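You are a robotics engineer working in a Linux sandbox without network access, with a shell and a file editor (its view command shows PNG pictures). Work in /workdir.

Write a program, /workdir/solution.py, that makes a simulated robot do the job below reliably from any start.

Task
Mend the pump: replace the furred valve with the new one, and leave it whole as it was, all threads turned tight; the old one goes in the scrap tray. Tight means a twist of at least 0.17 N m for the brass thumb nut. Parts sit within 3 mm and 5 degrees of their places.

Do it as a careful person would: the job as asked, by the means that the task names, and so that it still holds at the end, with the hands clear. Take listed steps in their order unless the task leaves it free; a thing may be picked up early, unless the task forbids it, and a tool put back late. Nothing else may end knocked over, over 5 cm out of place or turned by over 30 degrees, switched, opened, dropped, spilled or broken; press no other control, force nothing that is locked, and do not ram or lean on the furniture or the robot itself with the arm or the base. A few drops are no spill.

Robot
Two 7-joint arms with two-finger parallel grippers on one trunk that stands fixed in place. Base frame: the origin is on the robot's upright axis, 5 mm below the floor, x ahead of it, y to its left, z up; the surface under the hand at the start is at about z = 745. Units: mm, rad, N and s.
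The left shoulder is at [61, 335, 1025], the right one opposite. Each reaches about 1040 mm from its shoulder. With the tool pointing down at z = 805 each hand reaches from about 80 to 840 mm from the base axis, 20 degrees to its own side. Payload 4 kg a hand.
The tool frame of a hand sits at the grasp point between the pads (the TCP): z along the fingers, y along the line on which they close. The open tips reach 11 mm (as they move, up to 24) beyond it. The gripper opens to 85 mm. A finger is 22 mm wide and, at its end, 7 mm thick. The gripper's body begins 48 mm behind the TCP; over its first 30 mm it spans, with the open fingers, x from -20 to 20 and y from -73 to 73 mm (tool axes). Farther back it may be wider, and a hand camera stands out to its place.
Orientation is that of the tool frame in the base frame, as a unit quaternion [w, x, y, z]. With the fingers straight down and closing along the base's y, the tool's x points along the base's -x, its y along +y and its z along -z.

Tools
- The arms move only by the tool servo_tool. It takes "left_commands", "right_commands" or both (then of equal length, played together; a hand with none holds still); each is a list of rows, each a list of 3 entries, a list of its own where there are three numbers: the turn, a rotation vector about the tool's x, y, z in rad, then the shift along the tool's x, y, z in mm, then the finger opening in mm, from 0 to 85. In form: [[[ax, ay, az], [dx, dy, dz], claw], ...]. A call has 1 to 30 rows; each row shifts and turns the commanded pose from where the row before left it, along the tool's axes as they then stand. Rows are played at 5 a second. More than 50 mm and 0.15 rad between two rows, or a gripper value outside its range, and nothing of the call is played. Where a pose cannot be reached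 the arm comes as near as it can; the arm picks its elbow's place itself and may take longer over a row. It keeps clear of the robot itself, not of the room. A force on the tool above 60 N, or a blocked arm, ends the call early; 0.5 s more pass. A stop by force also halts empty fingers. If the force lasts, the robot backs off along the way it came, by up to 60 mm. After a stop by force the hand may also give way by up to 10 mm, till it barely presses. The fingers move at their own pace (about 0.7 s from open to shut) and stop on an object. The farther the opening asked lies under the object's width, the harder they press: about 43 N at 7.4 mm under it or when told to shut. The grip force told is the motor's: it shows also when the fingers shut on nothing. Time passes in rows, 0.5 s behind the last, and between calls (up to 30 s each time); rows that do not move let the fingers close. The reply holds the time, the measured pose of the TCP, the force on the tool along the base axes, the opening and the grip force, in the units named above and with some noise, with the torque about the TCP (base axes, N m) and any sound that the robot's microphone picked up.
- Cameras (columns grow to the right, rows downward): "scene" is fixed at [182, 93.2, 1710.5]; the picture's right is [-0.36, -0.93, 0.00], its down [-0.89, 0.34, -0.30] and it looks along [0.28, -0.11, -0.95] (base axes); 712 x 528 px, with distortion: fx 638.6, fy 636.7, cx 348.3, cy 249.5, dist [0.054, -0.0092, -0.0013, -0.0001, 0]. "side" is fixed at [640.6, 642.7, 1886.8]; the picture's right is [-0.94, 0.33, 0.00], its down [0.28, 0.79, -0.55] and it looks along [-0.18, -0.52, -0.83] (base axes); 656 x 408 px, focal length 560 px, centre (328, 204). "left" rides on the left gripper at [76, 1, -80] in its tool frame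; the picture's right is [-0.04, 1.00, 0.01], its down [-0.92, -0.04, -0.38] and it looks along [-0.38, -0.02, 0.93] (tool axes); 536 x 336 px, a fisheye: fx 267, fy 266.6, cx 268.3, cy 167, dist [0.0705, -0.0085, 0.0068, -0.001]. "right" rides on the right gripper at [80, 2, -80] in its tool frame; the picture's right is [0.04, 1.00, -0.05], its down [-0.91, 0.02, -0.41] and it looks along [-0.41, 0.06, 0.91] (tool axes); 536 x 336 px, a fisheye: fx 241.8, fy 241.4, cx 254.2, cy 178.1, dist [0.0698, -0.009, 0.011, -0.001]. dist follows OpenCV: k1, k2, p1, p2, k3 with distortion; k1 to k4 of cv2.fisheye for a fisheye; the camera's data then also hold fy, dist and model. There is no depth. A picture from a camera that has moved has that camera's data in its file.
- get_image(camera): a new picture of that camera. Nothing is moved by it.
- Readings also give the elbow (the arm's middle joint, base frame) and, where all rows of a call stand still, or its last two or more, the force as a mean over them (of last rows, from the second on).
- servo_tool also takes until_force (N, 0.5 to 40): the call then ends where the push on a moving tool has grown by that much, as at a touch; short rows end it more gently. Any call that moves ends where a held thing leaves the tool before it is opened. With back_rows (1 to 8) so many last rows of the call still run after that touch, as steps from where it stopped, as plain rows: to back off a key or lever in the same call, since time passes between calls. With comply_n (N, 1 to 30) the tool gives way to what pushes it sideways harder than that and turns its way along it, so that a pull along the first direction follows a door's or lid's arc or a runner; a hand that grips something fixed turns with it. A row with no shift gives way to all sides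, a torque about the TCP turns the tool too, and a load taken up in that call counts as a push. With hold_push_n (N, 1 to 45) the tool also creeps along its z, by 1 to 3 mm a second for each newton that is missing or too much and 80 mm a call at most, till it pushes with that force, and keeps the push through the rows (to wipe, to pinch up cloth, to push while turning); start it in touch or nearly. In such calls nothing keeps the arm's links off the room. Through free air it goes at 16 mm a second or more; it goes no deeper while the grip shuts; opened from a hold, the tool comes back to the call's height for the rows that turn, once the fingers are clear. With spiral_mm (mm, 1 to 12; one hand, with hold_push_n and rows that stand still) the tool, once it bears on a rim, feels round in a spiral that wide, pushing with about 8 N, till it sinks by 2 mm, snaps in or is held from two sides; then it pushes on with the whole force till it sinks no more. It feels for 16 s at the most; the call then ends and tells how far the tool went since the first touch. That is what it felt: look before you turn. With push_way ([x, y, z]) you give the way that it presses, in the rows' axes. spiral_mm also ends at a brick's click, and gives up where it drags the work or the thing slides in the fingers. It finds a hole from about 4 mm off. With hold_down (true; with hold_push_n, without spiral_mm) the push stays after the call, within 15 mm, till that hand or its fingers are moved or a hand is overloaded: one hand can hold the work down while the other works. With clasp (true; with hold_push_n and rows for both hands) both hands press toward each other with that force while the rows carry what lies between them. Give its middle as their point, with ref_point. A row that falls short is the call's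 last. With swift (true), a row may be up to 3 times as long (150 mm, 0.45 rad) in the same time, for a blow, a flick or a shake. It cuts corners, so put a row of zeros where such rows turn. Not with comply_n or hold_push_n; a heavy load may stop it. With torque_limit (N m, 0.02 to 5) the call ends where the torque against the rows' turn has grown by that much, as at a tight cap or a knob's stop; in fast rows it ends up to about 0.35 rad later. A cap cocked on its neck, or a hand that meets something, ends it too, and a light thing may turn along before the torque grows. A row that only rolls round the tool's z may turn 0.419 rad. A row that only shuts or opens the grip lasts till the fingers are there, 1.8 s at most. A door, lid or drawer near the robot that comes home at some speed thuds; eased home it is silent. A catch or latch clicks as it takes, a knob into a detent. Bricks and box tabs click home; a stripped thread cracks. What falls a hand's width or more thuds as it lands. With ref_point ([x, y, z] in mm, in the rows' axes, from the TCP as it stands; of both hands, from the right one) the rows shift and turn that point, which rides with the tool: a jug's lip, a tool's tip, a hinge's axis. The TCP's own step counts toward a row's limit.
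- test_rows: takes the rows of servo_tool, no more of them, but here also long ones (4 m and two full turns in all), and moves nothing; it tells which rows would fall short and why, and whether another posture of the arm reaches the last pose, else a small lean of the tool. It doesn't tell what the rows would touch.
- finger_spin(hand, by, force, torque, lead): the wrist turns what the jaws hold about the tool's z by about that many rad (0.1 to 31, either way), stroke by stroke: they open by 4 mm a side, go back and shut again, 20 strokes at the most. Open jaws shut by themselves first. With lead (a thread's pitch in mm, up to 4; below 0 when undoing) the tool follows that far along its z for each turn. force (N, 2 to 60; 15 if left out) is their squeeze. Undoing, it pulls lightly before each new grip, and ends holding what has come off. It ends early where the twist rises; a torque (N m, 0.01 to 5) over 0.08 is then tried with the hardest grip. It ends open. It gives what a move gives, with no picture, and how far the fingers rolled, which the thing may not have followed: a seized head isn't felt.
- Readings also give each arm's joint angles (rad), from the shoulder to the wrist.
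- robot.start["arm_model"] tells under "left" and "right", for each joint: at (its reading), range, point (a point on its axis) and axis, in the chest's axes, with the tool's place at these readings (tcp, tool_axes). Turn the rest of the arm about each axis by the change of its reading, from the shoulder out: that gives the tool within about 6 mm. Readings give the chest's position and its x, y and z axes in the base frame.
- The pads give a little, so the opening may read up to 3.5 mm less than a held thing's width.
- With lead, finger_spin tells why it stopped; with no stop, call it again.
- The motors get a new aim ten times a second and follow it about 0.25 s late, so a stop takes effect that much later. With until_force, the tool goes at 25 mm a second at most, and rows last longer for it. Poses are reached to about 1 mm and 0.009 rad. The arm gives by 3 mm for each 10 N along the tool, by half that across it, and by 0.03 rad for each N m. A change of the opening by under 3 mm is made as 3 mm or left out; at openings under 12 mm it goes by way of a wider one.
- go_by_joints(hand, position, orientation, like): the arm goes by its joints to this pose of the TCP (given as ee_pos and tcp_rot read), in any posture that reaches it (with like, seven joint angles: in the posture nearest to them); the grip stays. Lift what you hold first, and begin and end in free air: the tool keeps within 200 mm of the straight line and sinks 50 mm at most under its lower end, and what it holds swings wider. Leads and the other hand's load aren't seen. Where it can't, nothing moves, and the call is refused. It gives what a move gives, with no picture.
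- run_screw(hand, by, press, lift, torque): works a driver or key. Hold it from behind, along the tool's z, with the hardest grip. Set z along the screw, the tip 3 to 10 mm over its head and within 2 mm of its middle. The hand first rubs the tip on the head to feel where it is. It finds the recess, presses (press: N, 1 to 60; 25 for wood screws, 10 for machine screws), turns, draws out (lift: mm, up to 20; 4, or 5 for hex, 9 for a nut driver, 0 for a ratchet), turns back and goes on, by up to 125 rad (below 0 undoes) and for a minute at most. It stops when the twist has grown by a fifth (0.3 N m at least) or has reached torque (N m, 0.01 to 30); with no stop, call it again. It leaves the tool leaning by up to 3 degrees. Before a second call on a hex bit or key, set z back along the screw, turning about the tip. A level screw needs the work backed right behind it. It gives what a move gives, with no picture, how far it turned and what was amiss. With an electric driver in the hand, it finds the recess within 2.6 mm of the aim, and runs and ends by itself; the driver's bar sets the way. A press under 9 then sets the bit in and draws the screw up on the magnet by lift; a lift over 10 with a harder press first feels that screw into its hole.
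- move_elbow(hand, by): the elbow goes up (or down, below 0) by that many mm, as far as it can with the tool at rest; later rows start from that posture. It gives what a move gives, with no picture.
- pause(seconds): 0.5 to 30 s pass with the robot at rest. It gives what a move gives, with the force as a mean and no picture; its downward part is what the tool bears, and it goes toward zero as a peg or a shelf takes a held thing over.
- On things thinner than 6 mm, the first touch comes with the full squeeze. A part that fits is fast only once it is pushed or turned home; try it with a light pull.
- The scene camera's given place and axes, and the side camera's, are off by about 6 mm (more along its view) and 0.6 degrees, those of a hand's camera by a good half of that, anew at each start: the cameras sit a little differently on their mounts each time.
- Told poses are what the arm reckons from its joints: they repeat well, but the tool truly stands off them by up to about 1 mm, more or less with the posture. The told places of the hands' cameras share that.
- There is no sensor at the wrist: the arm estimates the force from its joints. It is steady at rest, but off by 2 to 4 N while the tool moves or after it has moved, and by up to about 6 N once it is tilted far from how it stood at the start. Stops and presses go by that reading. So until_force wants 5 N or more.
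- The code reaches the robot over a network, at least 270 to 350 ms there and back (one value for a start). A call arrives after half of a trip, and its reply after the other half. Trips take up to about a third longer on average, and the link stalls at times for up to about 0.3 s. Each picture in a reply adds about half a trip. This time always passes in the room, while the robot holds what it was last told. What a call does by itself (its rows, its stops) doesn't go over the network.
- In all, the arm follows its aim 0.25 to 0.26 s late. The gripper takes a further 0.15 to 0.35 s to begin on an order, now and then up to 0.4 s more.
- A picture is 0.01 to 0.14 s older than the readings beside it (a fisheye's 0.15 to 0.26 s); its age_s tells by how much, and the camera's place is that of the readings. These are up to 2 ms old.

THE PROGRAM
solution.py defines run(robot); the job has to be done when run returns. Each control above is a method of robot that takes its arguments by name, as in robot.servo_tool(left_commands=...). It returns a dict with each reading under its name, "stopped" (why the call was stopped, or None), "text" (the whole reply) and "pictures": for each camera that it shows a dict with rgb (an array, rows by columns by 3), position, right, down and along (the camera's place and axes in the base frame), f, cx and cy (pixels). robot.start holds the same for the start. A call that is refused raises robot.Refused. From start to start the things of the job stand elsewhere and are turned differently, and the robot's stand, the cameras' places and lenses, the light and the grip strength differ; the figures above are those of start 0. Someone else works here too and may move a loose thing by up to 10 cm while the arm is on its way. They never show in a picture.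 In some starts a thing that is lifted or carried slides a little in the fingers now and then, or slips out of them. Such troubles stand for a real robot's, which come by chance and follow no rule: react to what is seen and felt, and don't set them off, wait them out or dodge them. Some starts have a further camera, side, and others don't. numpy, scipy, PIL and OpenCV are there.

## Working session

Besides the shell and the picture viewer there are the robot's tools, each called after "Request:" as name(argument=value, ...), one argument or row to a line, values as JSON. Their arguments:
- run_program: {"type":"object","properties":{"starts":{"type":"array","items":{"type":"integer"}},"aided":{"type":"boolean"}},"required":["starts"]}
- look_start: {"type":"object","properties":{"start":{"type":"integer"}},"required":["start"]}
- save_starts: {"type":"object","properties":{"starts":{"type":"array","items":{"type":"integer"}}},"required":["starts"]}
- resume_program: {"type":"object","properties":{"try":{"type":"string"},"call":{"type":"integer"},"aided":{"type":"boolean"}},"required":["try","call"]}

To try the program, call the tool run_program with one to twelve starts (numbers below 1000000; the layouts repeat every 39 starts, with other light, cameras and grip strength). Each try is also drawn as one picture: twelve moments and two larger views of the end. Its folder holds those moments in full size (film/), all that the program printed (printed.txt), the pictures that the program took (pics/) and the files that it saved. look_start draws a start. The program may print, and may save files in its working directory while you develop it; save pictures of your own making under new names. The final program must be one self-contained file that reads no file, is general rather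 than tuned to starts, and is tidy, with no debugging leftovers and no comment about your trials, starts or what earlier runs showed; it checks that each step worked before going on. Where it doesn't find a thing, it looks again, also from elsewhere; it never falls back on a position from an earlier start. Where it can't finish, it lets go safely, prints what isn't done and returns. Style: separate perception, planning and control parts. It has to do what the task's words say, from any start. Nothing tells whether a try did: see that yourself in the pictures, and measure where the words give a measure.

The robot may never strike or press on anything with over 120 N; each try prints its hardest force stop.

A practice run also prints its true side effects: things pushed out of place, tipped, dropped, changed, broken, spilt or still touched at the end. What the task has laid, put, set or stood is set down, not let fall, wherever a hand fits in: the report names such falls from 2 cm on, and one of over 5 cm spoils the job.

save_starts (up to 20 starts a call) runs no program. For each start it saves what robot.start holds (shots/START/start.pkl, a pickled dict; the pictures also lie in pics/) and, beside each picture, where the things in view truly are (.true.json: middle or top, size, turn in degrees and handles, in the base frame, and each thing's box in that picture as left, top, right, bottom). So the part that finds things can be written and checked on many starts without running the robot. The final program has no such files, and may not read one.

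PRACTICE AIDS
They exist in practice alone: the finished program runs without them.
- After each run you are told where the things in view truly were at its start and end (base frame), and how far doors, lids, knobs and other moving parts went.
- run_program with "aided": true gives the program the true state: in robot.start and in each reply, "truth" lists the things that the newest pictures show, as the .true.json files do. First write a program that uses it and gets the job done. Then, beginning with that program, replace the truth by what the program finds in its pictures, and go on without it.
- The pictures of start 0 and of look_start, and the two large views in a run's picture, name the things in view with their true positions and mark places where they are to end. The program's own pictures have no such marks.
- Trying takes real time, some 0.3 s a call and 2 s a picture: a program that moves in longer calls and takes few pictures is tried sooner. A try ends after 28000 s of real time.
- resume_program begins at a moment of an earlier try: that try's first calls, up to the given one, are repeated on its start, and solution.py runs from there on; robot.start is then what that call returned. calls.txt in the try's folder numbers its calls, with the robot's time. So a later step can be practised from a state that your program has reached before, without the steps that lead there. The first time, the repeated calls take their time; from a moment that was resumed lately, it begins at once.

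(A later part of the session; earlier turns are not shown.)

```bash
cd /workdir && sed -n 1,480p src/d_control.py
```

```text
# ---------------------------------------------------------------------------
# Control: one hand
# ---------------------------------------------------------------------------

SHUT, OPEN = 0.0, 85.0
TOUCH_FORCE = 5.0
ARM_GIVE = 1.2              # mm for each N, at the most
ROW_SHIFT, ROW_TURN, ROW_ROLL, CALL_ROWS = 48.0, 0.145, 0.41, 30    # what servo_tool takes


@dataclass
class Leg:
    """One straight piece of a hand's way. What is left out stays as it is."""
    to: Optional[np.ndarray] = None
    rise: float = 0.0
    yaw: Optional[float] = None
    tilt: Optional[float] = None
    opening: Optional[float] = None
    pace: float = 35.0      # mm a row
    roll: float = 0.125     # rad a row


@dataclass
class Hold:
    """How a part sits in the fingers."""
    part: Part
    height: float           # of the tip over the part's foot
    turn: float             # of the part against the hand


class Hand:
    """Moves one hand and reads its senses."""

    def __init__(self, robot, side):
        self.robot, self.side, self.reach = robot, side, Reach(side)
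        self.reply = robot.start
        self.opening = min(OPEN, self.width)
        self.mount = np.zeros(6)
        self.pump = None
        self.hold = None
        self.adopt_pose()

    def reading(self, name):
        return np.array(self.reply[f'{self.side}_{name}'], float)

    @property
    def width(self):
        return float(self.reading('gripper_width'))

    @property
    def axes(self):
        return Rotation.from_quat(np.roll(self.reading('tcp_rot'), -1)).as_matrix()

    @property
    def tip(self):
        return self.reading('ee_pos') + TIP_LENGTH * self.axes[:, 2]

    @property
    def yaw(self):
        turn = self.axes @ POINTING_DOWN
        yaw = math.atan2(turn[1, 0] - turn[0, 1], turn[0, 0] + turn[1, 1])
        rough = self.reach.middle_yaw(self.tip) - self.reach.sign * self.reading('joint angles')[6]
        return rough + wrap(yaw - rough)

    @property
    def travel_height(self):
        """A height of the tip at which hand and load pass over everything."""
        if self.pump is None:
            return ROUGH_BENCH[2] + KNOB_HEIGHT + 50
        return self.pump.level(KNOB_HEIGHT) + (18 if self.hold else 30)

    def look(self):
        picture = self.robot.get_image(camera=self.side)['pictures'][self.side]
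        return View(picture, self.mount, (self.tip, self.axes, self.width))

    def adopt_pose(self):
        """Take the measured pose for the aim: the commanded pose, from which rows count."""
        self.aim, self.aim_axes = self.reading('ee_pos'), self.axes
        self.goal, self.goal_yaw = self.tip, self.yaw
        upright = self.reach.axes(self.goal, self.goal_yaw, 0.0)
        self.goal_tilt = -Rotation.from_matrix(upright.T @ self.axes).as_rotvec()[1]
        self.doubt = np.full(6, 2.0)    # of the aim, against that of one reading

    def rows_to(self, tip, yaw, tilt):
        """Rows that take the aim to this stance: one, if the limits allow it."""
        axes = self.reach.axes(tip, yaw, tilt)
        shift = tip - TIP_LENGTH * axes[:, 2] - self.aim
        turn = Rotation.from_matrix(self.aim_axes.T @ axes).as_rotvec()
        count = max(np.linalg.norm(shift) / ROW_SHIFT, np.linalg.norm(turn) / ROW_TURN, 1)
        if count > 1 and np.linalg.norm(shift) < 0.5 and np.linalg.norm(turn[:2]) < 0.004:
            turn[:2] = 0
            count = abs(turn[2]) / ROW_ROLL
        count, rows = math.ceil(count), []
        for _ in range(count):
            step = np.round(shift / count @ self.aim_axes, 1)   # as the robot rounds it
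            rows.append([(turn / count).tolist(), step.tolist(), self.opening])
            self.aim = self.aim + self.aim_axes @ step
            self.aim_axes = self.aim_axes @ rotation(turn / count)
        self.goal, self.goal_yaw, self.goal_tilt = tip, yaw, tilt
        return rows

    def rows_for(self, leg):
        tip, yaw, tilt = self.goal, self.goal_yaw, self.goal_tilt
        shift = (0 if leg.to is None else leg.to - tip) + leg.rise * UP
        roll = 0 if leg.yaw is None else leg.yaw - yaw
        swing = 0 if leg.tilt is None else leg.tilt - tilt
        self.opening = float(self.opening if leg.opening is None else leg.opening)
        count = math.ceil(max(np.linalg.norm(shift) / leg.pace, math.hypot(roll, swing) / leg.roll))
        if count == 0:
            return [[[0.0] * 3, [0.0] * 3, self.opening]]
        return [row for share in np.arange(1, count + 1) / count for row in
                self.rows_to(tip + share * shift, yaw + share * roll, tilt + share * swing)]

    def play(self, legs, **stop):
        """Send the legs to the robot; tell why it stopped early, if it did."""
        rows = [row for leg in legs for row in self.rows_for(leg)]
        for first in range(0, len(rows), CALL_ROWS):
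            commands = {f'{self.side}_commands': rows[first:first + CALL_ROWS]}
            self.reply = self.robot.servo_tool(**commands, **stop)
            if self.reply['stopped'] or self.has_lost_hold():
                break
        return self.reply['stopped'] or ''

    def has_lost_hold(self):
        return (self.hold is not None and self.opening == SHUT
                and self.width < 0.5 * self.hold.part.shape.grip_width)

    def move(self, *legs, bound=False, **stop):
        """Go along the legs; tell whether the stop that was asked for ended them.

        A bound hand is held off its aim by what it grips.
        """
        start = self.goal
        why = self.play(legs, **stop)
        if self.has_lost_hold():
            part, self.hold = self.hold.part, None
            self.adopt_pose()
            if not part.fitted:
                part.fallen, part.pose = True, Pose(at_height(self.tip, self.pump.foot[2]), 0.0)
            raise Trouble(f'the {part.shape.name} slipped out of the fingers')
        if 'asked' in why and 'until_force' in stop:
            way = (self.goal - start) / np.linalg.norm(self.goal - start)
            self.rows_to(start + way * (way @ (self.tip - start)), self.goal_yaw, self.goal_tilt)
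            self.doubt[:3] += 3 * abs(way)
        elif why:
            self.adopt_pose()
            if 'asked' not in why:
                raise Trouble(why)
        elif not bound:
            self.settle()
        return bool(why)

    def settle(self):
        """Wait for a free hand to arrive, and keep the reckoning of its aim true."""
        if np.linalg.norm(self.aim - self.reading('ee_pos')) > 1.5:
            self.move(Leg(), Leg(), bound=True)
        shift = self.reading('ee_pos') - self.aim
        turn = Rotation.from_matrix(self.aim_axes.T @ self.axes).as_rotvec()
        if np.linalg.norm(shift) > 5:
            self.doubt += 20
        gain = self.doubt / (self.doubt + 1)
        self.aim = self.aim + gain[:3] * shift
        self.aim_axes = self.aim_axes @ rotation(gain[3:] * turn)
        self.doubt = gain + 0.02

    def travel(self, tip, yaw=None, tilt=0.0, opening=None):
        """Go to a place: up, across above everything, and down."""
        if yaw is None:
            middle = self.reach.middle_yaw(tip)
            yaw = np.clip(self.goal_yaw, middle - YAW_RANGE, middle + YAW_RANGE)
        height = self.travel_height
        legs = [Leg(to=at_height(tip, max(tip[2], height)), yaw=yaw, tilt=tilt, opening=opening)]
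        if self.goal[2] < height - 2:
            legs = [Leg(to=at_height(self.goal, height), pace=30), Leg(), *legs]
        if tip[2] < height:
            legs = [*legs, Leg(), Leg(to=tip, pace=25)]
        self.move(*legs)

    def hover(self, point, yaw=None, higher=0.0):
        """Go above a place to look at it; empty fingers open out of the picture."""
        self.travel(at_height(point, self.travel_height + higher), yaw,
                    opening=None if self.hold else OPEN)

    def approach(self, tip, pace=5.0, force=TOUCH_FORCE, near=0.0):
        """Go straight there, or till something is in the way; tell whether it was.

        The force reading wanders, so a stop that is not `near` counts only if it comes again.
        """
        left = math.inf
        while self.move(Leg(to=tip, pace=pace), until_force=force):
            before, left = left, np.linalg.norm(tip - self.goal)
            if left < near + 0.5 or left > before - 1:
                return True
        return False

    def feel(self, expected, slack, force=TOUCH_FORCE):
        """Go down till the hand bears on something; tell by how much that is too high."""
        depth = slack + ARM_GIVE * force
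        if not self.approach(at_height(self.goal, expected - depth), 1.5, force, depth + slack):
            raise Trouble('nothing was felt under the hand')
        return self.tip[2] - expected

    def touch_top(self, point, slack, yaw=None):
        """The height of what is at about this point, by the shut fingers."""
        self.travel(point + (slack + 4) * UP, yaw, opening=SHUT)
        return point[2] + self.feel(point[2], slack)

    def grip(self, part):
        """Shut the fingers; tell whether the part is between them."""
        shape, pose, opening = part.shape, part.pose, self.opening
        self.move(Leg(opening=SHUT), bound=True)
        if abs(self.width - shape.grip_width) > 3.5:
            self.move(Leg(opening=opening))
            return False
        self.hold = Hold(part, self.tip[2] - pose.foot[2], pose.yaw - self.yaw)
        return True

    def release(self):
        self.move(Leg(opening=min(OPEN, self.width + GRIP_PLAY)), bound=True)
        self.hold = None

    def unfold(self):
        """Bring a shoulder that is bent over backward into the posture with the longer reach."""
        joints = self.reading('joint angles').tolist()
        if joints[1] >= 0:
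            return
        like = [wrap(joints[0] + math.pi), -joints[1], wrap(joints[2] + math.pi), *joints[3:]]
        try:
            self.reply = self.robot.go_by_joints(
                hand=self.side, position=self.reading('ee_pos').tolist(),
                orientation=self.reading('tcp_rot').tolist(), like=like)
        except self.robot.Refused:
            return
        self.adopt_pose()

    def rest(self):
        if np.linalg.norm(self.goal - self.reach.rest) > 5:
            self.travel(self.reach.rest)


# ---------------------------------------------------------------------------
# Control: the state of the work
# ---------------------------------------------------------------------------

class Work:
    """The two hands, of which one works at a time, and what is known of the things."""

    def __init__(self, robot):
        self.robot = robot
        self.hand, self.other_hand = Hand(robot, 'left'), Hand(robot, 'right')
        self.bench = self.tray = None
        self.nuts = []
        self.head = self.old_valve = self.new_valve = None
        self.blocked = []   # columns where something unseen stood in the way

    @property
    def pump(self):
        return self.hand.pump

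    def use(self, hand):
        if hand is not self.hand:
            self.hand, self.other_hand = hand, self.hand
        self.other_hand.rest()
        return hand

    def hand_for(self, *places):
        """The hand that gets best at these places, the first above all; at a tie, that at work."""
        return min((self.hand, self.other_hand),
                   key=lambda hand: [round(hand.reach.shortfall(place) / 2) for place in places])

    def others(self, part):
        return [other for other in (*self.nuts, self.head, self.old_valve, self.new_valve)
                if other is not part]

    def surroundings(self, part):
        """What is in this part's way: the pump, the other parts and the places kept for them."""
        columns = self.pump.columns(self.head.fitted) + self.blocked
        for other in self.others(part):
            foot = other.spot if other.fitted else other.pose.foot
            if foot is not None:
                columns += other.columns(foot)
        return Surroundings(self.bench, columns)

    def parking_spot(self, part, next_hand):
        spot = self.surroundings(part).parking_spot(
            part.shape.radius, part.pose.foot, (next_hand.reach, self.hand.reach))
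        return at_height(spot, self.pump.foot[2])

    def is_perched(self, part):
        """Whether a part has fallen onto something else than the bench."""
        return part.fallen and part.pose.foot[2] > self.pump.foot[2] + 2

    def facing_pump(self, place):
        """The yaw at which the camera sees this place from the side away from the pump."""
        return self.hand.reach.nearest_yaw(place, bearing(self.pump.foot - place))


# ---------------------------------------------------------------------------
# Control: finding things
# ---------------------------------------------------------------------------

# Stances for looking at the nuts: twist of the wrist; height over them, way back and aside.
SURVEY = ((2.6, 110, 20, 0), (1.75, 40, 0, 25), (0.9, 110, 30, 0), (0.0, 40, 25, -20),
          (-0.9, 110, 30, 0), (-1.75, 40, -15, 0), (-2.6, 50, 20, 25))


def wide_views(work):
    """Sets of views of the whole bench: at the start, with the arms aside, from the hands."""
    robot, hands = work.robot, (work.hand, work.other_hand)
    yield [View(picture) for picture in robot.start['pictures'].values()]
    for hand in hands:
        hand.rest()
    yield [View(robot.get_image(camera=name)['pictures'][name])
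           for name in robot.start['pictures'] if name not in ('left', 'right')]
    for hand in hands:
        for x in (450, 600):
            place = np.array([x, 120 * hand.reach.sign, hand.reach.rest[2]])
            work.use(hand).travel(place, hand.reach.nearest_yaw(place, 0.0), opening=OPEN)
            yield [hand.look()]


def sight_pump(work):
    """Bring a hand over the pump, trying first where most cameras agree; tell its pose."""
    for views in wide_views(work):
        sightings = [pose for view in views for pose in find_pump(view, ROUGH_BENCH, 450)]
        while sightings:
            group = max(([other for other in sightings if apart(pose.foot, other.foot) < 40]
                         for pose in sightings), key=lambda poses: sum(p.score for p in poses))
            sightings = [pose for pose in sightings if pose not in group]
            foot = np.median([pose.foot for pose in group], 0)
            hand = work.use(min((work.hand, work.other_hand), key=lambda h: h.reach.span(foot)))
            yaw = hand.reach.nearest_yaw(foot, 0.0)
            hand.travel(foot + 250 * UP - 20 * heading(yaw), yaw, opening=OPEN)
            for pose in find_pump(hand.look(), foot, 130):
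                return pose
    raise Trouble('no pump is in sight')


def survey(hand, tops, felt):
    """Look at the nuts from all round, to measure their tops and the hand's own camera."""
    middle = hand.reach.middle_yaw(tops.mean(0))
    way = math.copysign(1, hand.goal_yaw - middle)
    rays = []
    for twist, height, back, aside in SURVEY:
        yaw = middle + way * twist
        hand.travel(tops.mean(0) + rotation(yaw * UP) @ [-back, aside, height], yaw, opening=OPEN)
        view = hand.look()
        for index in np.flatnonzero(view.sees(tops)):
            point = centre_mark(view, NUT_ON_STUD, tops[index], 14)
            rays += [] if point is None else [Ray(view, index, point)]
        if rays:
            hand.mount, tops = calibrate(rays, tops, felt)
    counts = np.bincount([ray.index for ray in rays], minlength=len(tops))
    if counts.min() < 3 or typical_miss(rays, tops) > 1:
        hand.mount = np.zeros(6)
        raise Trouble('the thumb nuts could not be measured')
    return rays, tops


def measure_pump(work):
    """Find the pump, and get its place by sight and its heights by touch."""
    work.hand.unfold()
    work.other_hand.unfold()
    pose = sight_pump(work)
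    hand = work.hand
    tops = HEAD.marks_at(pose.foot + (BODY_HEIGHT + NUT.face) * UP, pose.yaw)
    rays, tops = survey(hand, tops, {})
    hand.mount, tops = calibrate(rays, tops, {1: hand.touch_top(tops[1], 12)})
    axis, yaw, scale = fit_lugs(tops)
    foot = at_height(axis, tops[:, 2].min() - scale * (PLATE_HEIGHT + NUT.face))
    hand.pump = Pump(foot, yaw, scale, tops)
    knob = hand.touch_top(hand.pump.on_axis(KNOB_HEIGHT), 4)
    views = list(dict.fromkeys(ray.view for ray in rays))
    work.bench = BenchMap(foot)
    for view in views:
        work.bench.add(view)
    spot = Surroundings(work.bench, hand.pump.columns(True)).parking_spot(0, foot, [hand.reach])
    bench = hand.touch_top(spot, 6, work.facing_pump(spot))
    hand.pump = Pump(at_height(axis, bench), yaw, (knob - bench) / KNOB_HEIGHT, tops)
    if abs(hand.pump.scale - scale) > 0.03:
        raise Trouble('the size of the pump as felt is not the one seen')
    take_stock(work, views)


def take_stock(work, views):
    """List the parts, with first guesses for the places of those that lie about."""
    pump = work.pump
    nut, head, old, new = (shape.scaled(pump.scale) for shape in (NUT, HEAD, OLD_VALVE, NEW_VALVE))

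    def clearest(find):
        poses = [pose for view in views for pose in find(view)]
        return max(poses, key=lambda pose: pose.score, default=Pose(pump.foot, 0.0))

    work.nuts = [Part(nut, Pose(top - nut.height * UP, 0.0)) for top in pump.studs]
    work.head = Part(head, Pose(pump.on_axis(BODY_HEIGHT), pump.yaw))
    work.old_valve = Part(old, Pose(pump.on_axis(SEAT_HEIGHT), pump.yaw))
    work.new_valve = Part(new, clearest(lambda view: find_parts(view, new, pump.foot, 300)), False)
    work.tray = clearest(lambda view: find_tray(view, pump.foot, 250))


def show_other_hand(work):
    """Let the other arm measure the pump too, since each reckons places a little differently."""
    pump = work.pump
    hand = work.use(work.other_hand)
    hand.pump = pump
    try:
        _, tops = survey(hand, pump.studs, dict(enumerate(pump.studs[:, 2])))
        axis, yaw, _ = fit_lugs(tops)
        hand.pump = Pump(at_height(axis, pump.foot[2]), yaw, pump.scale, tops)
    except Trouble as trouble:
        print(f'The {hand.side} arm goes by the measures of the other one: {trouble}.')
    work.use(work.other_hand)


def search(work, place):
    """Views of the bench: from over the place, then round it, then round the pump."""
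    work.hand.hover(place)
    yield work.hand.look()
    outline = work.bench.outline()
    ring = work.pump.foot + 220 * heading(around(6))
    for station in (place, *sorted(ring, key=lambda point: apart(point, place))):
        if not work.hand.hold:
            work.use(work.hand_for(station))
        hand = work.hand
        if work.bench.value(outline, station)[0] and hand.reach.shortfall(station) < 40:
            middle = hand.reach.middle_yaw(station)
            for twist in math.copysign(1, hand.goal_yaw - middle) * np.linspace(2.35, -2.35, 4):
                hand.hover(station, middle + twist, higher=60)
                yield hand.look()


def locate_tray(work):
    for view in search(work, work.tray.foot):
        for pose in find_tray(view, at_height(work.tray.foot, work.pump.foot[2]), 200):
            work.tray = pose
            return
    raise Trouble('the scrap tray is not to be seen')


def candidates(work, part, view):
    """Sightings that may be this part, the likeliest first."""
    pump, outline = work.pump, work.bench.outline()
    poses = find_parts(view, part.shape, at_height(view.position, pump.foot[2]), 260)
    poses = [pose for pose in poses if work.bench.value(outline, pose.foot)[0]]
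    if part.fallen:
        poses += [pose for pose in find_parts(view, part.shape, pump.on_axis(PLATE_HEIGHT), 60)
                  if apart(pose.foot, pump.foot) < 60]
    for other in work.others(part):
        top = other.pose.foot + other.shape.face * UP
        if other in work.nuts or not other.fitted:
            poses = [pose for pose in poses if 0.8 * other.shape.radius
                     < apart(view.slide(pose.foot + part.shape.face * UP, top[2]), top)]
    return sorted(poses, key=lambda pose: apart(pose.foot, part.pose.foot) - 200 * pose.score)


def locate(work, part):
    """Find a loose part, wherever it has got to, and measure its pose."""
    refuted = []
    for view in search(work, part.pose.foot):
        guesses = [pose for pose in candidates(work, part, view)
                   if sum(apart(pose.foot, place) < 12 for place in refuted) < 2]
        for guess in guesses[:3]:
            pose = measure(work, part.shape, guess)
            if pose and pose.foot[2] > work.pump.foot[2] - 5:
                if len(part.shape.marks) == 1:
                    pose.yaw = part.pose.yaw
                if pose.foot[2] < work.pump.foot[2] + 2.5:
                    pose.foot[2] = work.pump.foot[2]
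                part.pose = pose
                return
            refuted.append(guess.foot)
    raise Trouble(f'the {part.shape.name} is not to be seen')


def measure(work, shape, guess, yaw=None):
    """The pose of a part near the guess, from two views, or None if they disagree."""
    hand, rays = work.hand, []
    yaw = work.facing_pump(guess.foot) if yaw is None else yaw
    for aside in (45, -45):
        hand.hover(guess.foot + aside * heading(yaw + math.pi / 2), yaw)
```

```bash
cd /workdir && sed -n 481,1000p src/d_control.py; cat dev/shim.py
```

```text
        view = hand.look()
        sightings = find_parts(view, shape, guess.foot, 12)
        if not sightings:
            return None
        foot = sightings[0].foot
        turn = guess.yaw + wrap(sightings[0].yaw - guess.yaw, shape.symmetry)
        rays += (measure_marks(view, shape, foot, turn, 3)
                 or [Ray(view, *mark) for mark in enumerate(shape.marks_at(foot, turn))])
    pose, miss = fit_pose(rays, shape, guess, (20, 20))
    return pose if miss < 1.5 and abs(pose.foot[2] - guess.foot[2]) < 22 else None


# ---------------------------------------------------------------------------
# Control: handling loose parts
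# ---------------------------------------------------------------------------

def choose_spot(work, part, next_hand=None):
    """Pick the place on the bench where a part is to wait, and see that it is bare."""
    looked_at = []
    while True:
        part.spot = work.parking_spot(part, next_hand or work.hand)
        if any(apart(part.spot, place) < 30 for place in looked_at):
            return
        work.hand.hover(part.spot, work.facing_pump(part.spot))
        work.bench.add(work.hand.look())
        looked_at.append(part.spot)


def pick_up(work, part, yaw, tilt):
    """Take a part that has just been located, with a last look from close by."""
    hand, shape, pose = work.hand, part.shape, part.pose
    back = -hand.reach.axes(pose.foot, yaw, tilt)[:, 2]
    entry = grip_point(shape, pose.foot, tilt) + 55 * back
    hand.travel(entry, yaw, tilt, shape.grip_width + GRIP_PLAY + 4)
    view = hand.look()
    if not any(apart(seen.foot, pose.foot) < 5 for seen in find_parts(view, shape, pose.foot, 5)):
        raise Trouble(f'the {shape.name} is no longer where it was')
    rays = measure_marks(view, shape, pose.foot, pose.yaw, 4)
    if rays:
        part.pose = pose = fit_pose(rays, shape, pose, (3, 0.3))[0]
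    tip = grip_point(shape, pose.foot, tilt)
    hand.move(Leg(to=tip + (shape.height - shape.grip_height + 8) * back, pace=15))
    if hand.approach(tip):
        hand.move(Leg(rise=2))
    gripped = hand.tip[2] < tip[2] + 5 and hand.grip(part)
    hand.move(Leg(rise=5, pace=5), Leg(to=entry if tilt else None, pace=20))
    if not gripped:
        raise Trouble(f'the fingers missed the {shape.name}')


def set_down(work, foot):
    """Put the held part down there and let go, unless it meets something higher."""
    hand, hold = work.hand, work.hand.hold
    part, tip = hold.part, foot + hold.height * UP
    yaw = work.surroundings(part).yaw_to_set_down(
        hand.reach, part.shape, foot, hand.goal_tilt, hand.goal_yaw)
    hand.travel(tip + (TRAY_HEIGHT + 12) * UP, yaw, hand.goal_tilt)
    if hand.approach(tip + 11 * UP) or hand.feel(tip[2], 5) > 10:
        return False
    part.pose, part.fallen = Pose(at_height(hand.tip, foot[2]), hand.yaw + hold.turn), False
    hand.release()
    return True


def park(work):
    """Set the held part down at its place on the bench, or at the next free one."""
    part = work.hand.hold.part
    while True:
        if part.spot is None:
            part.spot = work.parking_spot(part, work.hand)
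        if set_down(work, part.spot):
            return
        work.blocked.append((*part.spot[:2], 30, part.spot[2], work.hand.tip[2]))
        part.spot = None


def put_aside(work, part, next_hand):
    """Move a part that lies awkwardly to open bench, within reach of the given hand."""
    if work.hand_for(part.pose.foot) is not work.hand:
        work.use(work.other_hand)
    choose_spot(work, part, next_hand)
    locate(work, part)
    stance = work.surroundings(part).stance_to_grip(work.hand.reach, part, lambda yaw: 0)
    pick_up(work, part, *stance)
    park(work)


def fetch(work, part, destination, yaw_there=None):
    """Get a loose part squarely into a hand that reaches its destination.

    `yaw_there` is the yaw that the part is to have there, if that matters.
    """
    def dislike(yaw):
        reach = work.hand.reach
        middle = reach.middle_yaw(destination)
        if yaw_there is None:
            return 3 * abs(middle + YAW_RANGE - yaw)
        turn = yaw_there - part.pose.yaw
        end = reach.least_turn(destination, yaw + turn, part.shape.symmetry, yaw)
        return 5 * abs(end - yaw) + 1000 * max(0, abs(end - middle) - YAW_RANGE)

    for _ in range(4):
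        work.use(work.hand_for(grip_point(part.shape, part.pose.foot, 0), destination))
        locate(work, part)
        tip = grip_point(part.shape, part.pose.foot, 0)
        fitter = work.hand_for(destination, tip)
        yaw, tilt = work.surroundings(part).stance_to_grip(work.hand.reach, part, dislike)
        if tilt or fitter.reach.shortfall(tip) > 5 or work.is_perched(part):
            put_aside(work, part, fitter)
        elif fitter is work.hand:
            part.spot = at_height(part.pose.foot, work.pump.foot[2])
            return pick_up(work, part, yaw, tilt)
    raise Trouble(f'the {part.shape.name} cannot be gripped squarely')


def check_hold(hand):
    """See how the held part sits in the fingers now, and allow for a small slide or turn."""
    hold, shape = hand.hold, hand.hold.part.shape
    guess = Pose(hand.tip - hold.height * UP, hand.yaw + hold.turn)
    rays = measure_marks(hand.look(), shape, guess.foot, guess.yaw, 5 + 0.1 * shape.radius)
    pose = fit_pose(rays, shape, guess, (0.5, 4))[0] if rays else None
    if not pose or apart(pose.foot, guess.foot) > 2 or pose.tilt > math.radians(6):
        raise Trouble(f'the {shape.name} has shifted in the fingers')
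    sunk = guess.foot[2] - pose.foot[2]
    if not -3.5 < sunk < 6:
        raise Trouble(f'the {shape.name} has slid in the fingers')
    if sunk > 1.5:
        hold.height += sunk
    if abs(pose.yaw - guess.yaw) > math.radians(3):
        hold.turn = pose.yaw - hand.yaw


def take_hold(work, part, yaw):
    """Grip a part that sits in the pump."""
    hand, shape, foot = work.hand, part.shape, part.pose.foot
    hand.travel(foot + (shape.height + 6) * UP, yaw, opening=shape.grip_width + GRIP_PLAY)
    if hand.approach(foot + shape.grip_height * UP):
        hand.move(Leg(rise=1.5))
    if not hand.grip(part):
        part.fitted, part.fallen = False, True
        raise Trouble(f'the {shape.name} is not in its place')


def extract(work, part, height):
    """Lift the head or a valve out of the pump."""
    hand, pump = work.hand, work.pump
    part.pose = Pose(pump.on_axis(height), part.pose.yaw)
    middle = hand.reach.middle_yaw(pump.foot)
    take_hold(work, part, min(
        middle + wrap(part.pose.yaw + around(12) - middle),
        key=lambda yaw: 10 * marks_hidden(part.shape, part.pose.yaw - yaw) + (yaw - middle) ** 2))
    if hand.approach(hand.goal + 26 * UP, force=20):
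        raise Trouble(f'the {part.shape.name} does not come out')
    part.fitted = False


def insert(work, height, drop, force):
    """Lower the held valve or head into the pump, in line with it, and press it home."""
    hand, pump, hold = work.hand, work.pump, work.hand.hold
    part, symmetry, foot = hold.part, hold.part.shape.symmetry, pump.on_axis(height)
    turn = hold.turn
    hand.travel(foot + (hold.height + drop + 9) * UP,
                hand.reach.least_turn(foot, pump.yaw - turn, symmetry, hand.goal_yaw))
    check_hold(hand)
    if hold.turn != turn:
        hand.move(Leg(yaw=hand.goal_yaw + turn - hold.turn))
    if hand.feel(foot[2] + hold.height, 3, force) > 2.5:
        raise Trouble(f'the {part.shape.name} did not go home')
    part.pose, part.fitted, part.fallen, part.spot = Pose(foot, pump.yaw), True, False, None
    hand.release()


# ---------------------------------------------------------------------------
# Control: threads
# ---------------------------------------------------------------------------

STROKE = math.radians(300)      # a whole number of the nut's flats
LEAD = THREAD_PITCH * STROKE / TAU
MOST_STROKES = math.ceil(1.8 * (THREAD_START - PLATE_HEIGHT) / LEAD)
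TIGHT_TORQUE = 0.3              # N m; leaves a margin over the 0.17 asked for


def thread_holds(hand):
    """Pull lightly at the gripped nut; tell whether its thread holds it back."""
    before = hand.tip[2]
    hand.move(Leg(to=at_height(hand.goal, before + 5)), Leg(), bound=True)
    return hand.tip[2] < before + 2.5


def grip_anew(work, index, twist):
    """Let go of the nut on its thread, and take it again with the wrist turned back."""
    hand, hold = work.hand, work.hand.hold
    shape, foot = hold.part.shape, hold.part.pose.foot
    tip = at_height(work.pump.studs[index], foot[2] + shape.grip_height)
    relaxed = at_height(hand.goal, foot[2] + hold.height)
    hold.height = shape.grip_height
    hand.move(Leg(to=relaxed), Leg(opening=shape.grip_width + GRIP_PLAY), Leg(to=tip, tilt=0.0),
              Leg(yaw=hand.reach.middle_yaw(tip) + twist, roll=0.4), Leg(opening=SHUT), bound=True)


def unscrew(work, index):
    """Undo the gripped nut stroke by stroke, till it comes off its stud."""
    hand, nut = work.hand, work.nuts[index]
    for _ in range(MOST_STROKES):
        hand.move(Leg(rise=LEAD, yaw=hand.goal_yaw + STROKE, roll=0.4), bound=True)
        if not thread_holds(hand) and not hand.approach(hand.goal + 12 * UP, force=10):
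            nut.fitted, hand.hold.turn = False, 0.0
            return
        nut.pose.foot[2] = min(nut.pose.foot[2] + LEAD, work.pump.level(THREAD_START))
        grip_anew(work, index, -STROKE / 2)
    raise Trouble('a thumb nut does not come off')


def take_hold_of_nut(work, index, twist):
    nut = work.nuts[index]
    nut.pose.foot = at_height(work.pump.studs[index], nut.pose.foot[2])
    take_hold(work, nut, work.hand.reach.middle_yaw(nut.pose.foot) + twist)


def start_thread(work, index):
    """Set the held nut on its stud and turn it till the thread has it."""
    hand, hold, nut = work.hand, work.hand.hold, work.nuts[index]
    foot = work.pump.on_stud(index, THREAD_START)
    hand.travel(foot + (hold.height + 10) * UP, hand.reach.middle_yaw(foot) + STROKE / 2)
    check_hold(hand)
    too_high = hand.feel(foot[2] + hold.height, 3)
    if not -2.5 < too_high < 4:
        raise Trouble('the thumb nut does not sit on its stud')
    hand.move(Leg(rise=-1), Leg(rise=-THREAD_PITCH, yaw=hand.goal_yaw - STROKE, roll=0.3),
              bound=True)
    if not thread_holds(hand):
        raise Trouble('the thumb nut has not caught its thread')
    nut.pose, nut.fitted, nut.fallen, nut.spot = Pose(foot - LEAD * UP, 0.0), True, False, None


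def tighten(work, index):
    """Run the gripped nut down till it bears, then turn it tight slowly."""
    hand, foot = work.hand, work.nuts[index].pose.foot
    for _ in range(MOST_STROKES):
        grip_anew(work, index, STROKE / 2)
        sink = np.clip(foot[2] - work.pump.level(PLATE_HEIGHT), 0, LEAD)
        foot[2] -= sink
        if hand.move(Leg(rise=-sink, yaw=hand.goal_yaw - STROKE, roll=0.3), bound=True,
                     torque_limit=0.8 * TIGHT_TORQUE):
            grip_anew(work, index, STROKE / 6)
            if hand.move(Leg(yaw=hand.goal_yaw - 1.0, roll=0.04), bound=True,
                         torque_limit=TIGHT_TORQUE):
                hand.move(Leg(yaw=hand.goal_yaw - 0.08, roll=0.04), bound=True)
                return
    raise Trouble('a thumb nut does not come tight')


# ---------------------------------------------------------------------------
# The job. Each step can be begun again after a mishap.
# ---------------------------------------------------------------------------

ATTEMPTS = 6


def find_supplies(work):
    """Make sure of valve, tray and room for the head before anything is taken apart."""
    if not work.new_valve.pose.score:
        locate(work, work.new_valve)
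    if not work.tray.score:
        locate_tray(work)
    work.head.spot = work.parking_spot(work.head, work.hand)


def retrieve(work, part):
    """Find a part that has fallen, and take it off whatever it has landed on."""
    if part.fallen:
        locate(work, part)
        if work.is_perched(part):
            put_aside(work, part, work.hand)


def remove_nut(work, index):
    nut = work.nuts[index]
    if nut.fitted:
        work.use(work.hand_for(work.pump.studs[index]))
        choose_spot(work, nut)
        take_hold_of_nut(work, index, -STROKE / 2)
        unscrew(work, index)
        park(work)
    retrieve(work, nut)


def remove_head(work):
    if work.head.fitted:
        work.use(work.hand_for(work.pump.on_axis(KNOB_HEIGHT)))
        choose_spot(work, work.head)
        extract(work, work.head, BODY_HEIGHT)
        park(work)
    retrieve(work, work.head)


def lies_in_tray(work, part):
    work.use(work.hand_for(work.tray.foot))
    locate(work, part)
    locate_tray(work)
    offset = (part.pose.foot - work.tray.foot) @ rotation(work.tray.yaw * UP)
    return np.all(abs(offset[:2]) < np.flip(TRAY_SIZE) / 2 - 0.7 * part.shape.radius)


def scrap_old_valve(work):
    valve = work.old_valve
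    if valve.fitted:
        hand = work.use(work.hand_for(work.pump.on_axis(KNOB_HEIGHT), work.tray.foot))
        if hand.reach.shortfall(work.tray.foot) > 25:
            choose_spot(work, valve, work.hand_for(work.tray.foot))
        extract(work, valve, SEAT_HEIGHT)
        if valve.spot is not None:
            park(work)
            fetch(work, valve, work.tray.foot)
    elif not valve.fallen and lies_in_tray(work, valve):
        return
    else:
        fetch(work, valve, work.tray.foot)
    locate_tray(work)
    floor = at_height(work.tray.foot, work.pump.foot[2] + TRAY_FLOOR)
    if not set_down(work, floor) or not lies_in_tray(work, valve):
        raise Trouble('the furred valve is not in the tray')


def fit_new_valve(work):
    valve, top = work.new_valve, work.pump.on_axis(KNOB_HEIGHT)
    if valve.fitted:
        extract(work, valve, SEAT_HEIGHT)
    else:
        fetch(work, valve, top, work.pump.yaw)
    insert(work, SEAT_HEIGHT, BODY_HEIGHT - SEAT_HEIGHT, 12)
    seat = valve.pose
    pose = measure(work, valve.shape, seat, work.hand.reach.nearest_yaw(top, work.hand.goal_yaw))
    valve.pose = pose or seat
    if (not pose or np.linalg.norm(pose.foot - seat.foot) > 2.8 or pose.tilt > math.radians(6)
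            or abs(pose.yaw - seat.yaw) > math.radians(3.5)):
        raise Trouble('the new valve does not sit right')


def fit_head(work):
    if work.head.fitted:
        extract(work, work.head, BODY_HEIGHT)
    else:
        fetch(work, work.head, work.pump.on_axis(KNOB_HEIGHT), work.pump.yaw)
    insert(work, BODY_HEIGHT, STUD_HEIGHT - BODY_HEIGHT, 8)
    knob = work.pump.on_axis(KNOB_HEIGHT)
    if abs(work.hand.touch_top(knob, 3) - knob[2]) > 2:
        raise Trouble('the pump head does not sit right')


def fit_nut(work, index):
    nut = work.nuts[index]
    if nut.fitted:
        take_hold_of_nut(work, index, STROKE / 2)
    else:
        fetch(work, nut, work.pump.studs[index])
        start_thread(work, index)
    tighten(work, index)
    work.hand.release()
    top = work.pump.on_stud(index, PLATE_HEIGHT + NUT.height)
    too_high = work.hand.touch_top(top + 3 * UP, 6) - top[2]
    nut.pose.foot[2] = work.pump.level(PLATE_HEIGHT) + too_high
    if too_high > 1.8:
        take_hold_of_nut(work, index, -STROKE / 2)
        unscrew(work, index)
        raise Trouble('a thumb nut jammed before it was down')


STEPS = (
    ('find and measure the pump', measure_pump),
    ('measure the pump with the other arm', show_other_hand),
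    ('find the new valve and the scrap tray', find_supplies),
    *((f'take off thumb nut {i + 1}', partial(remove_nut, index=i)) for i in range(len(LUGS))),
    ('take off the pump head', remove_head),
    ('put the furred valve in the scrap tray', scrap_old_valve),
    ('fit the new valve', fit_new_valve),
    ('fit the pump head', fit_head),
    *((f'screw on thumb nut {i + 1}', partial(fit_nut, index=i)) for i in range(len(LUGS))),
    ('see that the furred valve is still in the tray', scrap_old_valve),
)


def free_hand(work):
    """Leave what the hand holds where it is safe."""
    hold = work.hand.hold
    if hold and hold.part.fitted:
        work.hand.release()
    elif hold:
        park(work)


def let_go(work):
    """As a last resort, lower the held part onto whatever is under it."""
    work.hand.approach(at_height(work.hand.goal, work.pump.foot[2]))
    work.hand.release()


def withdraw(work):
    work.hand.rest()


def attempt(work, *actions):
    """Do the actions, beginning again after a mishap; tell whether they got done."""
    for _ in range(ATTEMPTS):
        try:
            for action in actions:
                action(work)
            return True
        except Trouble as trouble:
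            print(f'Setback: {trouble}.')
        except work.robot.Refused as refusal:
            print(f'Setback: {refusal}.')
            work.hand.adopt_pose()
    return False


def run(robot):
    work = Work(robot)
    steps = list(STEPS)
    while steps and attempt(work, free_hand, steps[0][1]):
        steps.pop(0)
    if not attempt(work, free_hand):
        attempt(work, let_go)
    if not attempt(work, withdraw):
        steps.append(('take the hands clear', withdraw))
    if steps:
        print('Not done: ' + '; '.join(name for name, _ in steps) + '.')
    else:
        print('The pump is mended.')


# ---- development shim (never in the final file)
import pickle as _pk, time as _t, traceback as _tb
np.set_printoptions(precision=1, suppress=True, linewidth=250)
_log=open('log.txt','w'); _depth=[0]; _n=[0]; _calls=[0]; _clock=[0]
def _w(*a): print('%4d %6.1f'%(_calls[0],_clock[0]),' '*_depth[0],*a,file=_log,flush=True)
def _f(x):
    if isinstance(x,Part): return x.shape.name
    if isinstance(x,Shape): return x.name
    if isinstance(x,Pose): return 'Pose(%s yaw %.1f tilt %.1f s%.2f)'%(x.foot,np.degrees(x.yaw),np.degrees(x.tilt),x.score)
    if isinstance(x,(float,np.floating)): return '%.2f'%x
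    if isinstance(x,(list,tuple)): return '['+' '.join(map(_f,x[:4]))+']'
    if isinstance(x,(View,Ray)): return type(x).__name__
    if isinstance(x,Hand): return x.side
    if isinstance(x,partial): return x.func.__name__+str(x.keywords)
    if callable(x): return x.__name__
    return ' '.join(str(x).split())[:150]
def _traced(f,name):
    def g(self,*a,**k):
        _w('>',name,*map(_f,a),*map(_f,k.values())); _depth[0]+=1
        try: r=f(self,*a,**k)
        except Exception as e: _depth[0]-=1; _w('!',name,repr(e)[:200]); raise
        _depth[0]-=1
        if r is not None: _w('<',name,_f(r))
        return r
    return g
import inspect as _in
for _k,_v in list(globals().items()):
    if _in.isfunction(_v) and not _in.isgeneratorfunction(_v) and list(_in.signature(_v).parameters)[:1] in (['work'],['hand']) and _k not in ('free_hand','grip_anew','turn_and_pull'):
        globals()[_k]=_traced(_v,_k)
for _k in ('feel','approach'): setattr(Hand,_k,_traced(getattr(Hand,_k),_k))
_fp=fit_pose
def fit_pose(rays,shape,guess,spread):
    r=_fp(rays,shape,guess,spread); _w('  fit',shape.name,len(rays),'rays d',r[0].foot-guess.foot,'dyaw %.1f'%np.degrees(r[0].yaw-guess.yaw),_f(r)); return r
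_look=Hand.look
def _look2(self):
    r=self.robot.get_image(camera=self.side); P=r['pictures'][self.side]
    v=View(P,self.mount,(self.tip,self.axes,self.width))
    Q={k:x for k,x in P.items() if k!='rgb'}; Q.update(png=cv2.imencode('.png',P['rgb'])[1],tip=self.tip,R=self.axes,w=self.width,mount=self.mount,truth=r.get('truth'),tag=_in.stack()[1].function,held=self.hold and _f(self.hold.part),pump=self.pump and vars(self.pump))
    with open('views.pkl','ab') as f: _pk.dump(Q,f)
    T=[t for t in r.get('truth') or [] if t['name'] in('brass thumb nut','valve','furred valve','pump head') and apart(t['centre'],self.tip)<(20 if self.hold else 60)]
    _w('  PIC',_n[0],Q['tag'],[(t['name'][:7],t['centre'],t['yaw'],t['tilt']) for t in T] if Q['tag']!='survey' else ''); _n[0]+=1
    return v
Hand.look=_look2
class _Robot:
    def __init__(s,r): s.r=r; s.start=r.start; s.Refused=r.Refused
    def __getattr__(s,name):
        def g(**k):
            _calls[0]+=1
            try: r=getattr(s.r,name)(**k)
            except Exception as e: _w('REFUSED',name,e,str(k)[:1500]); raise
            if name=='servo_tool':
                d='left' if 'left_commands' in k else 'right'; _clock[0]=r['clock']; q=r[d+'_tcp_rot']
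                R=Rotation.from_quat(np.roll(q,-1)).as_matrix(); m=R@POINTING_DOWN
                notes=[l[:110] for l in r['text'].split('\n') if l and not l.startswith(('left_','right_','chest','clock','left joints','right joints'))]
                _w('   .',d[0],len(k[d+'_commands']),np.array(r[d+'_ee_pos'])+24*R[:,2],'y%.0f l%.1f'%(np.degrees(math.atan2(m[1,0]-m[0,1],m[0,0]+m[1,1])),np.degrees(math.acos(min(1,-R[2,2])))),'F',np.array(r[d+'_ft_force']),'T',r[d+'_torque'][2],'w',r[d+'_gripper_width'],'g',r[d+'_grasp_force'],*notes)
            return r
        return g
_run=run
def run(robot):
    t=_t.time()
    try: _run(_Robot(robot))
    except Exception: print(_tb.format_exc()[-1200:]); _w(_tb.format_exc())
    print('real %.0f s, clock %.0f, calls %d'%(_t.time()-t,_clock[0],_calls[0]))
```

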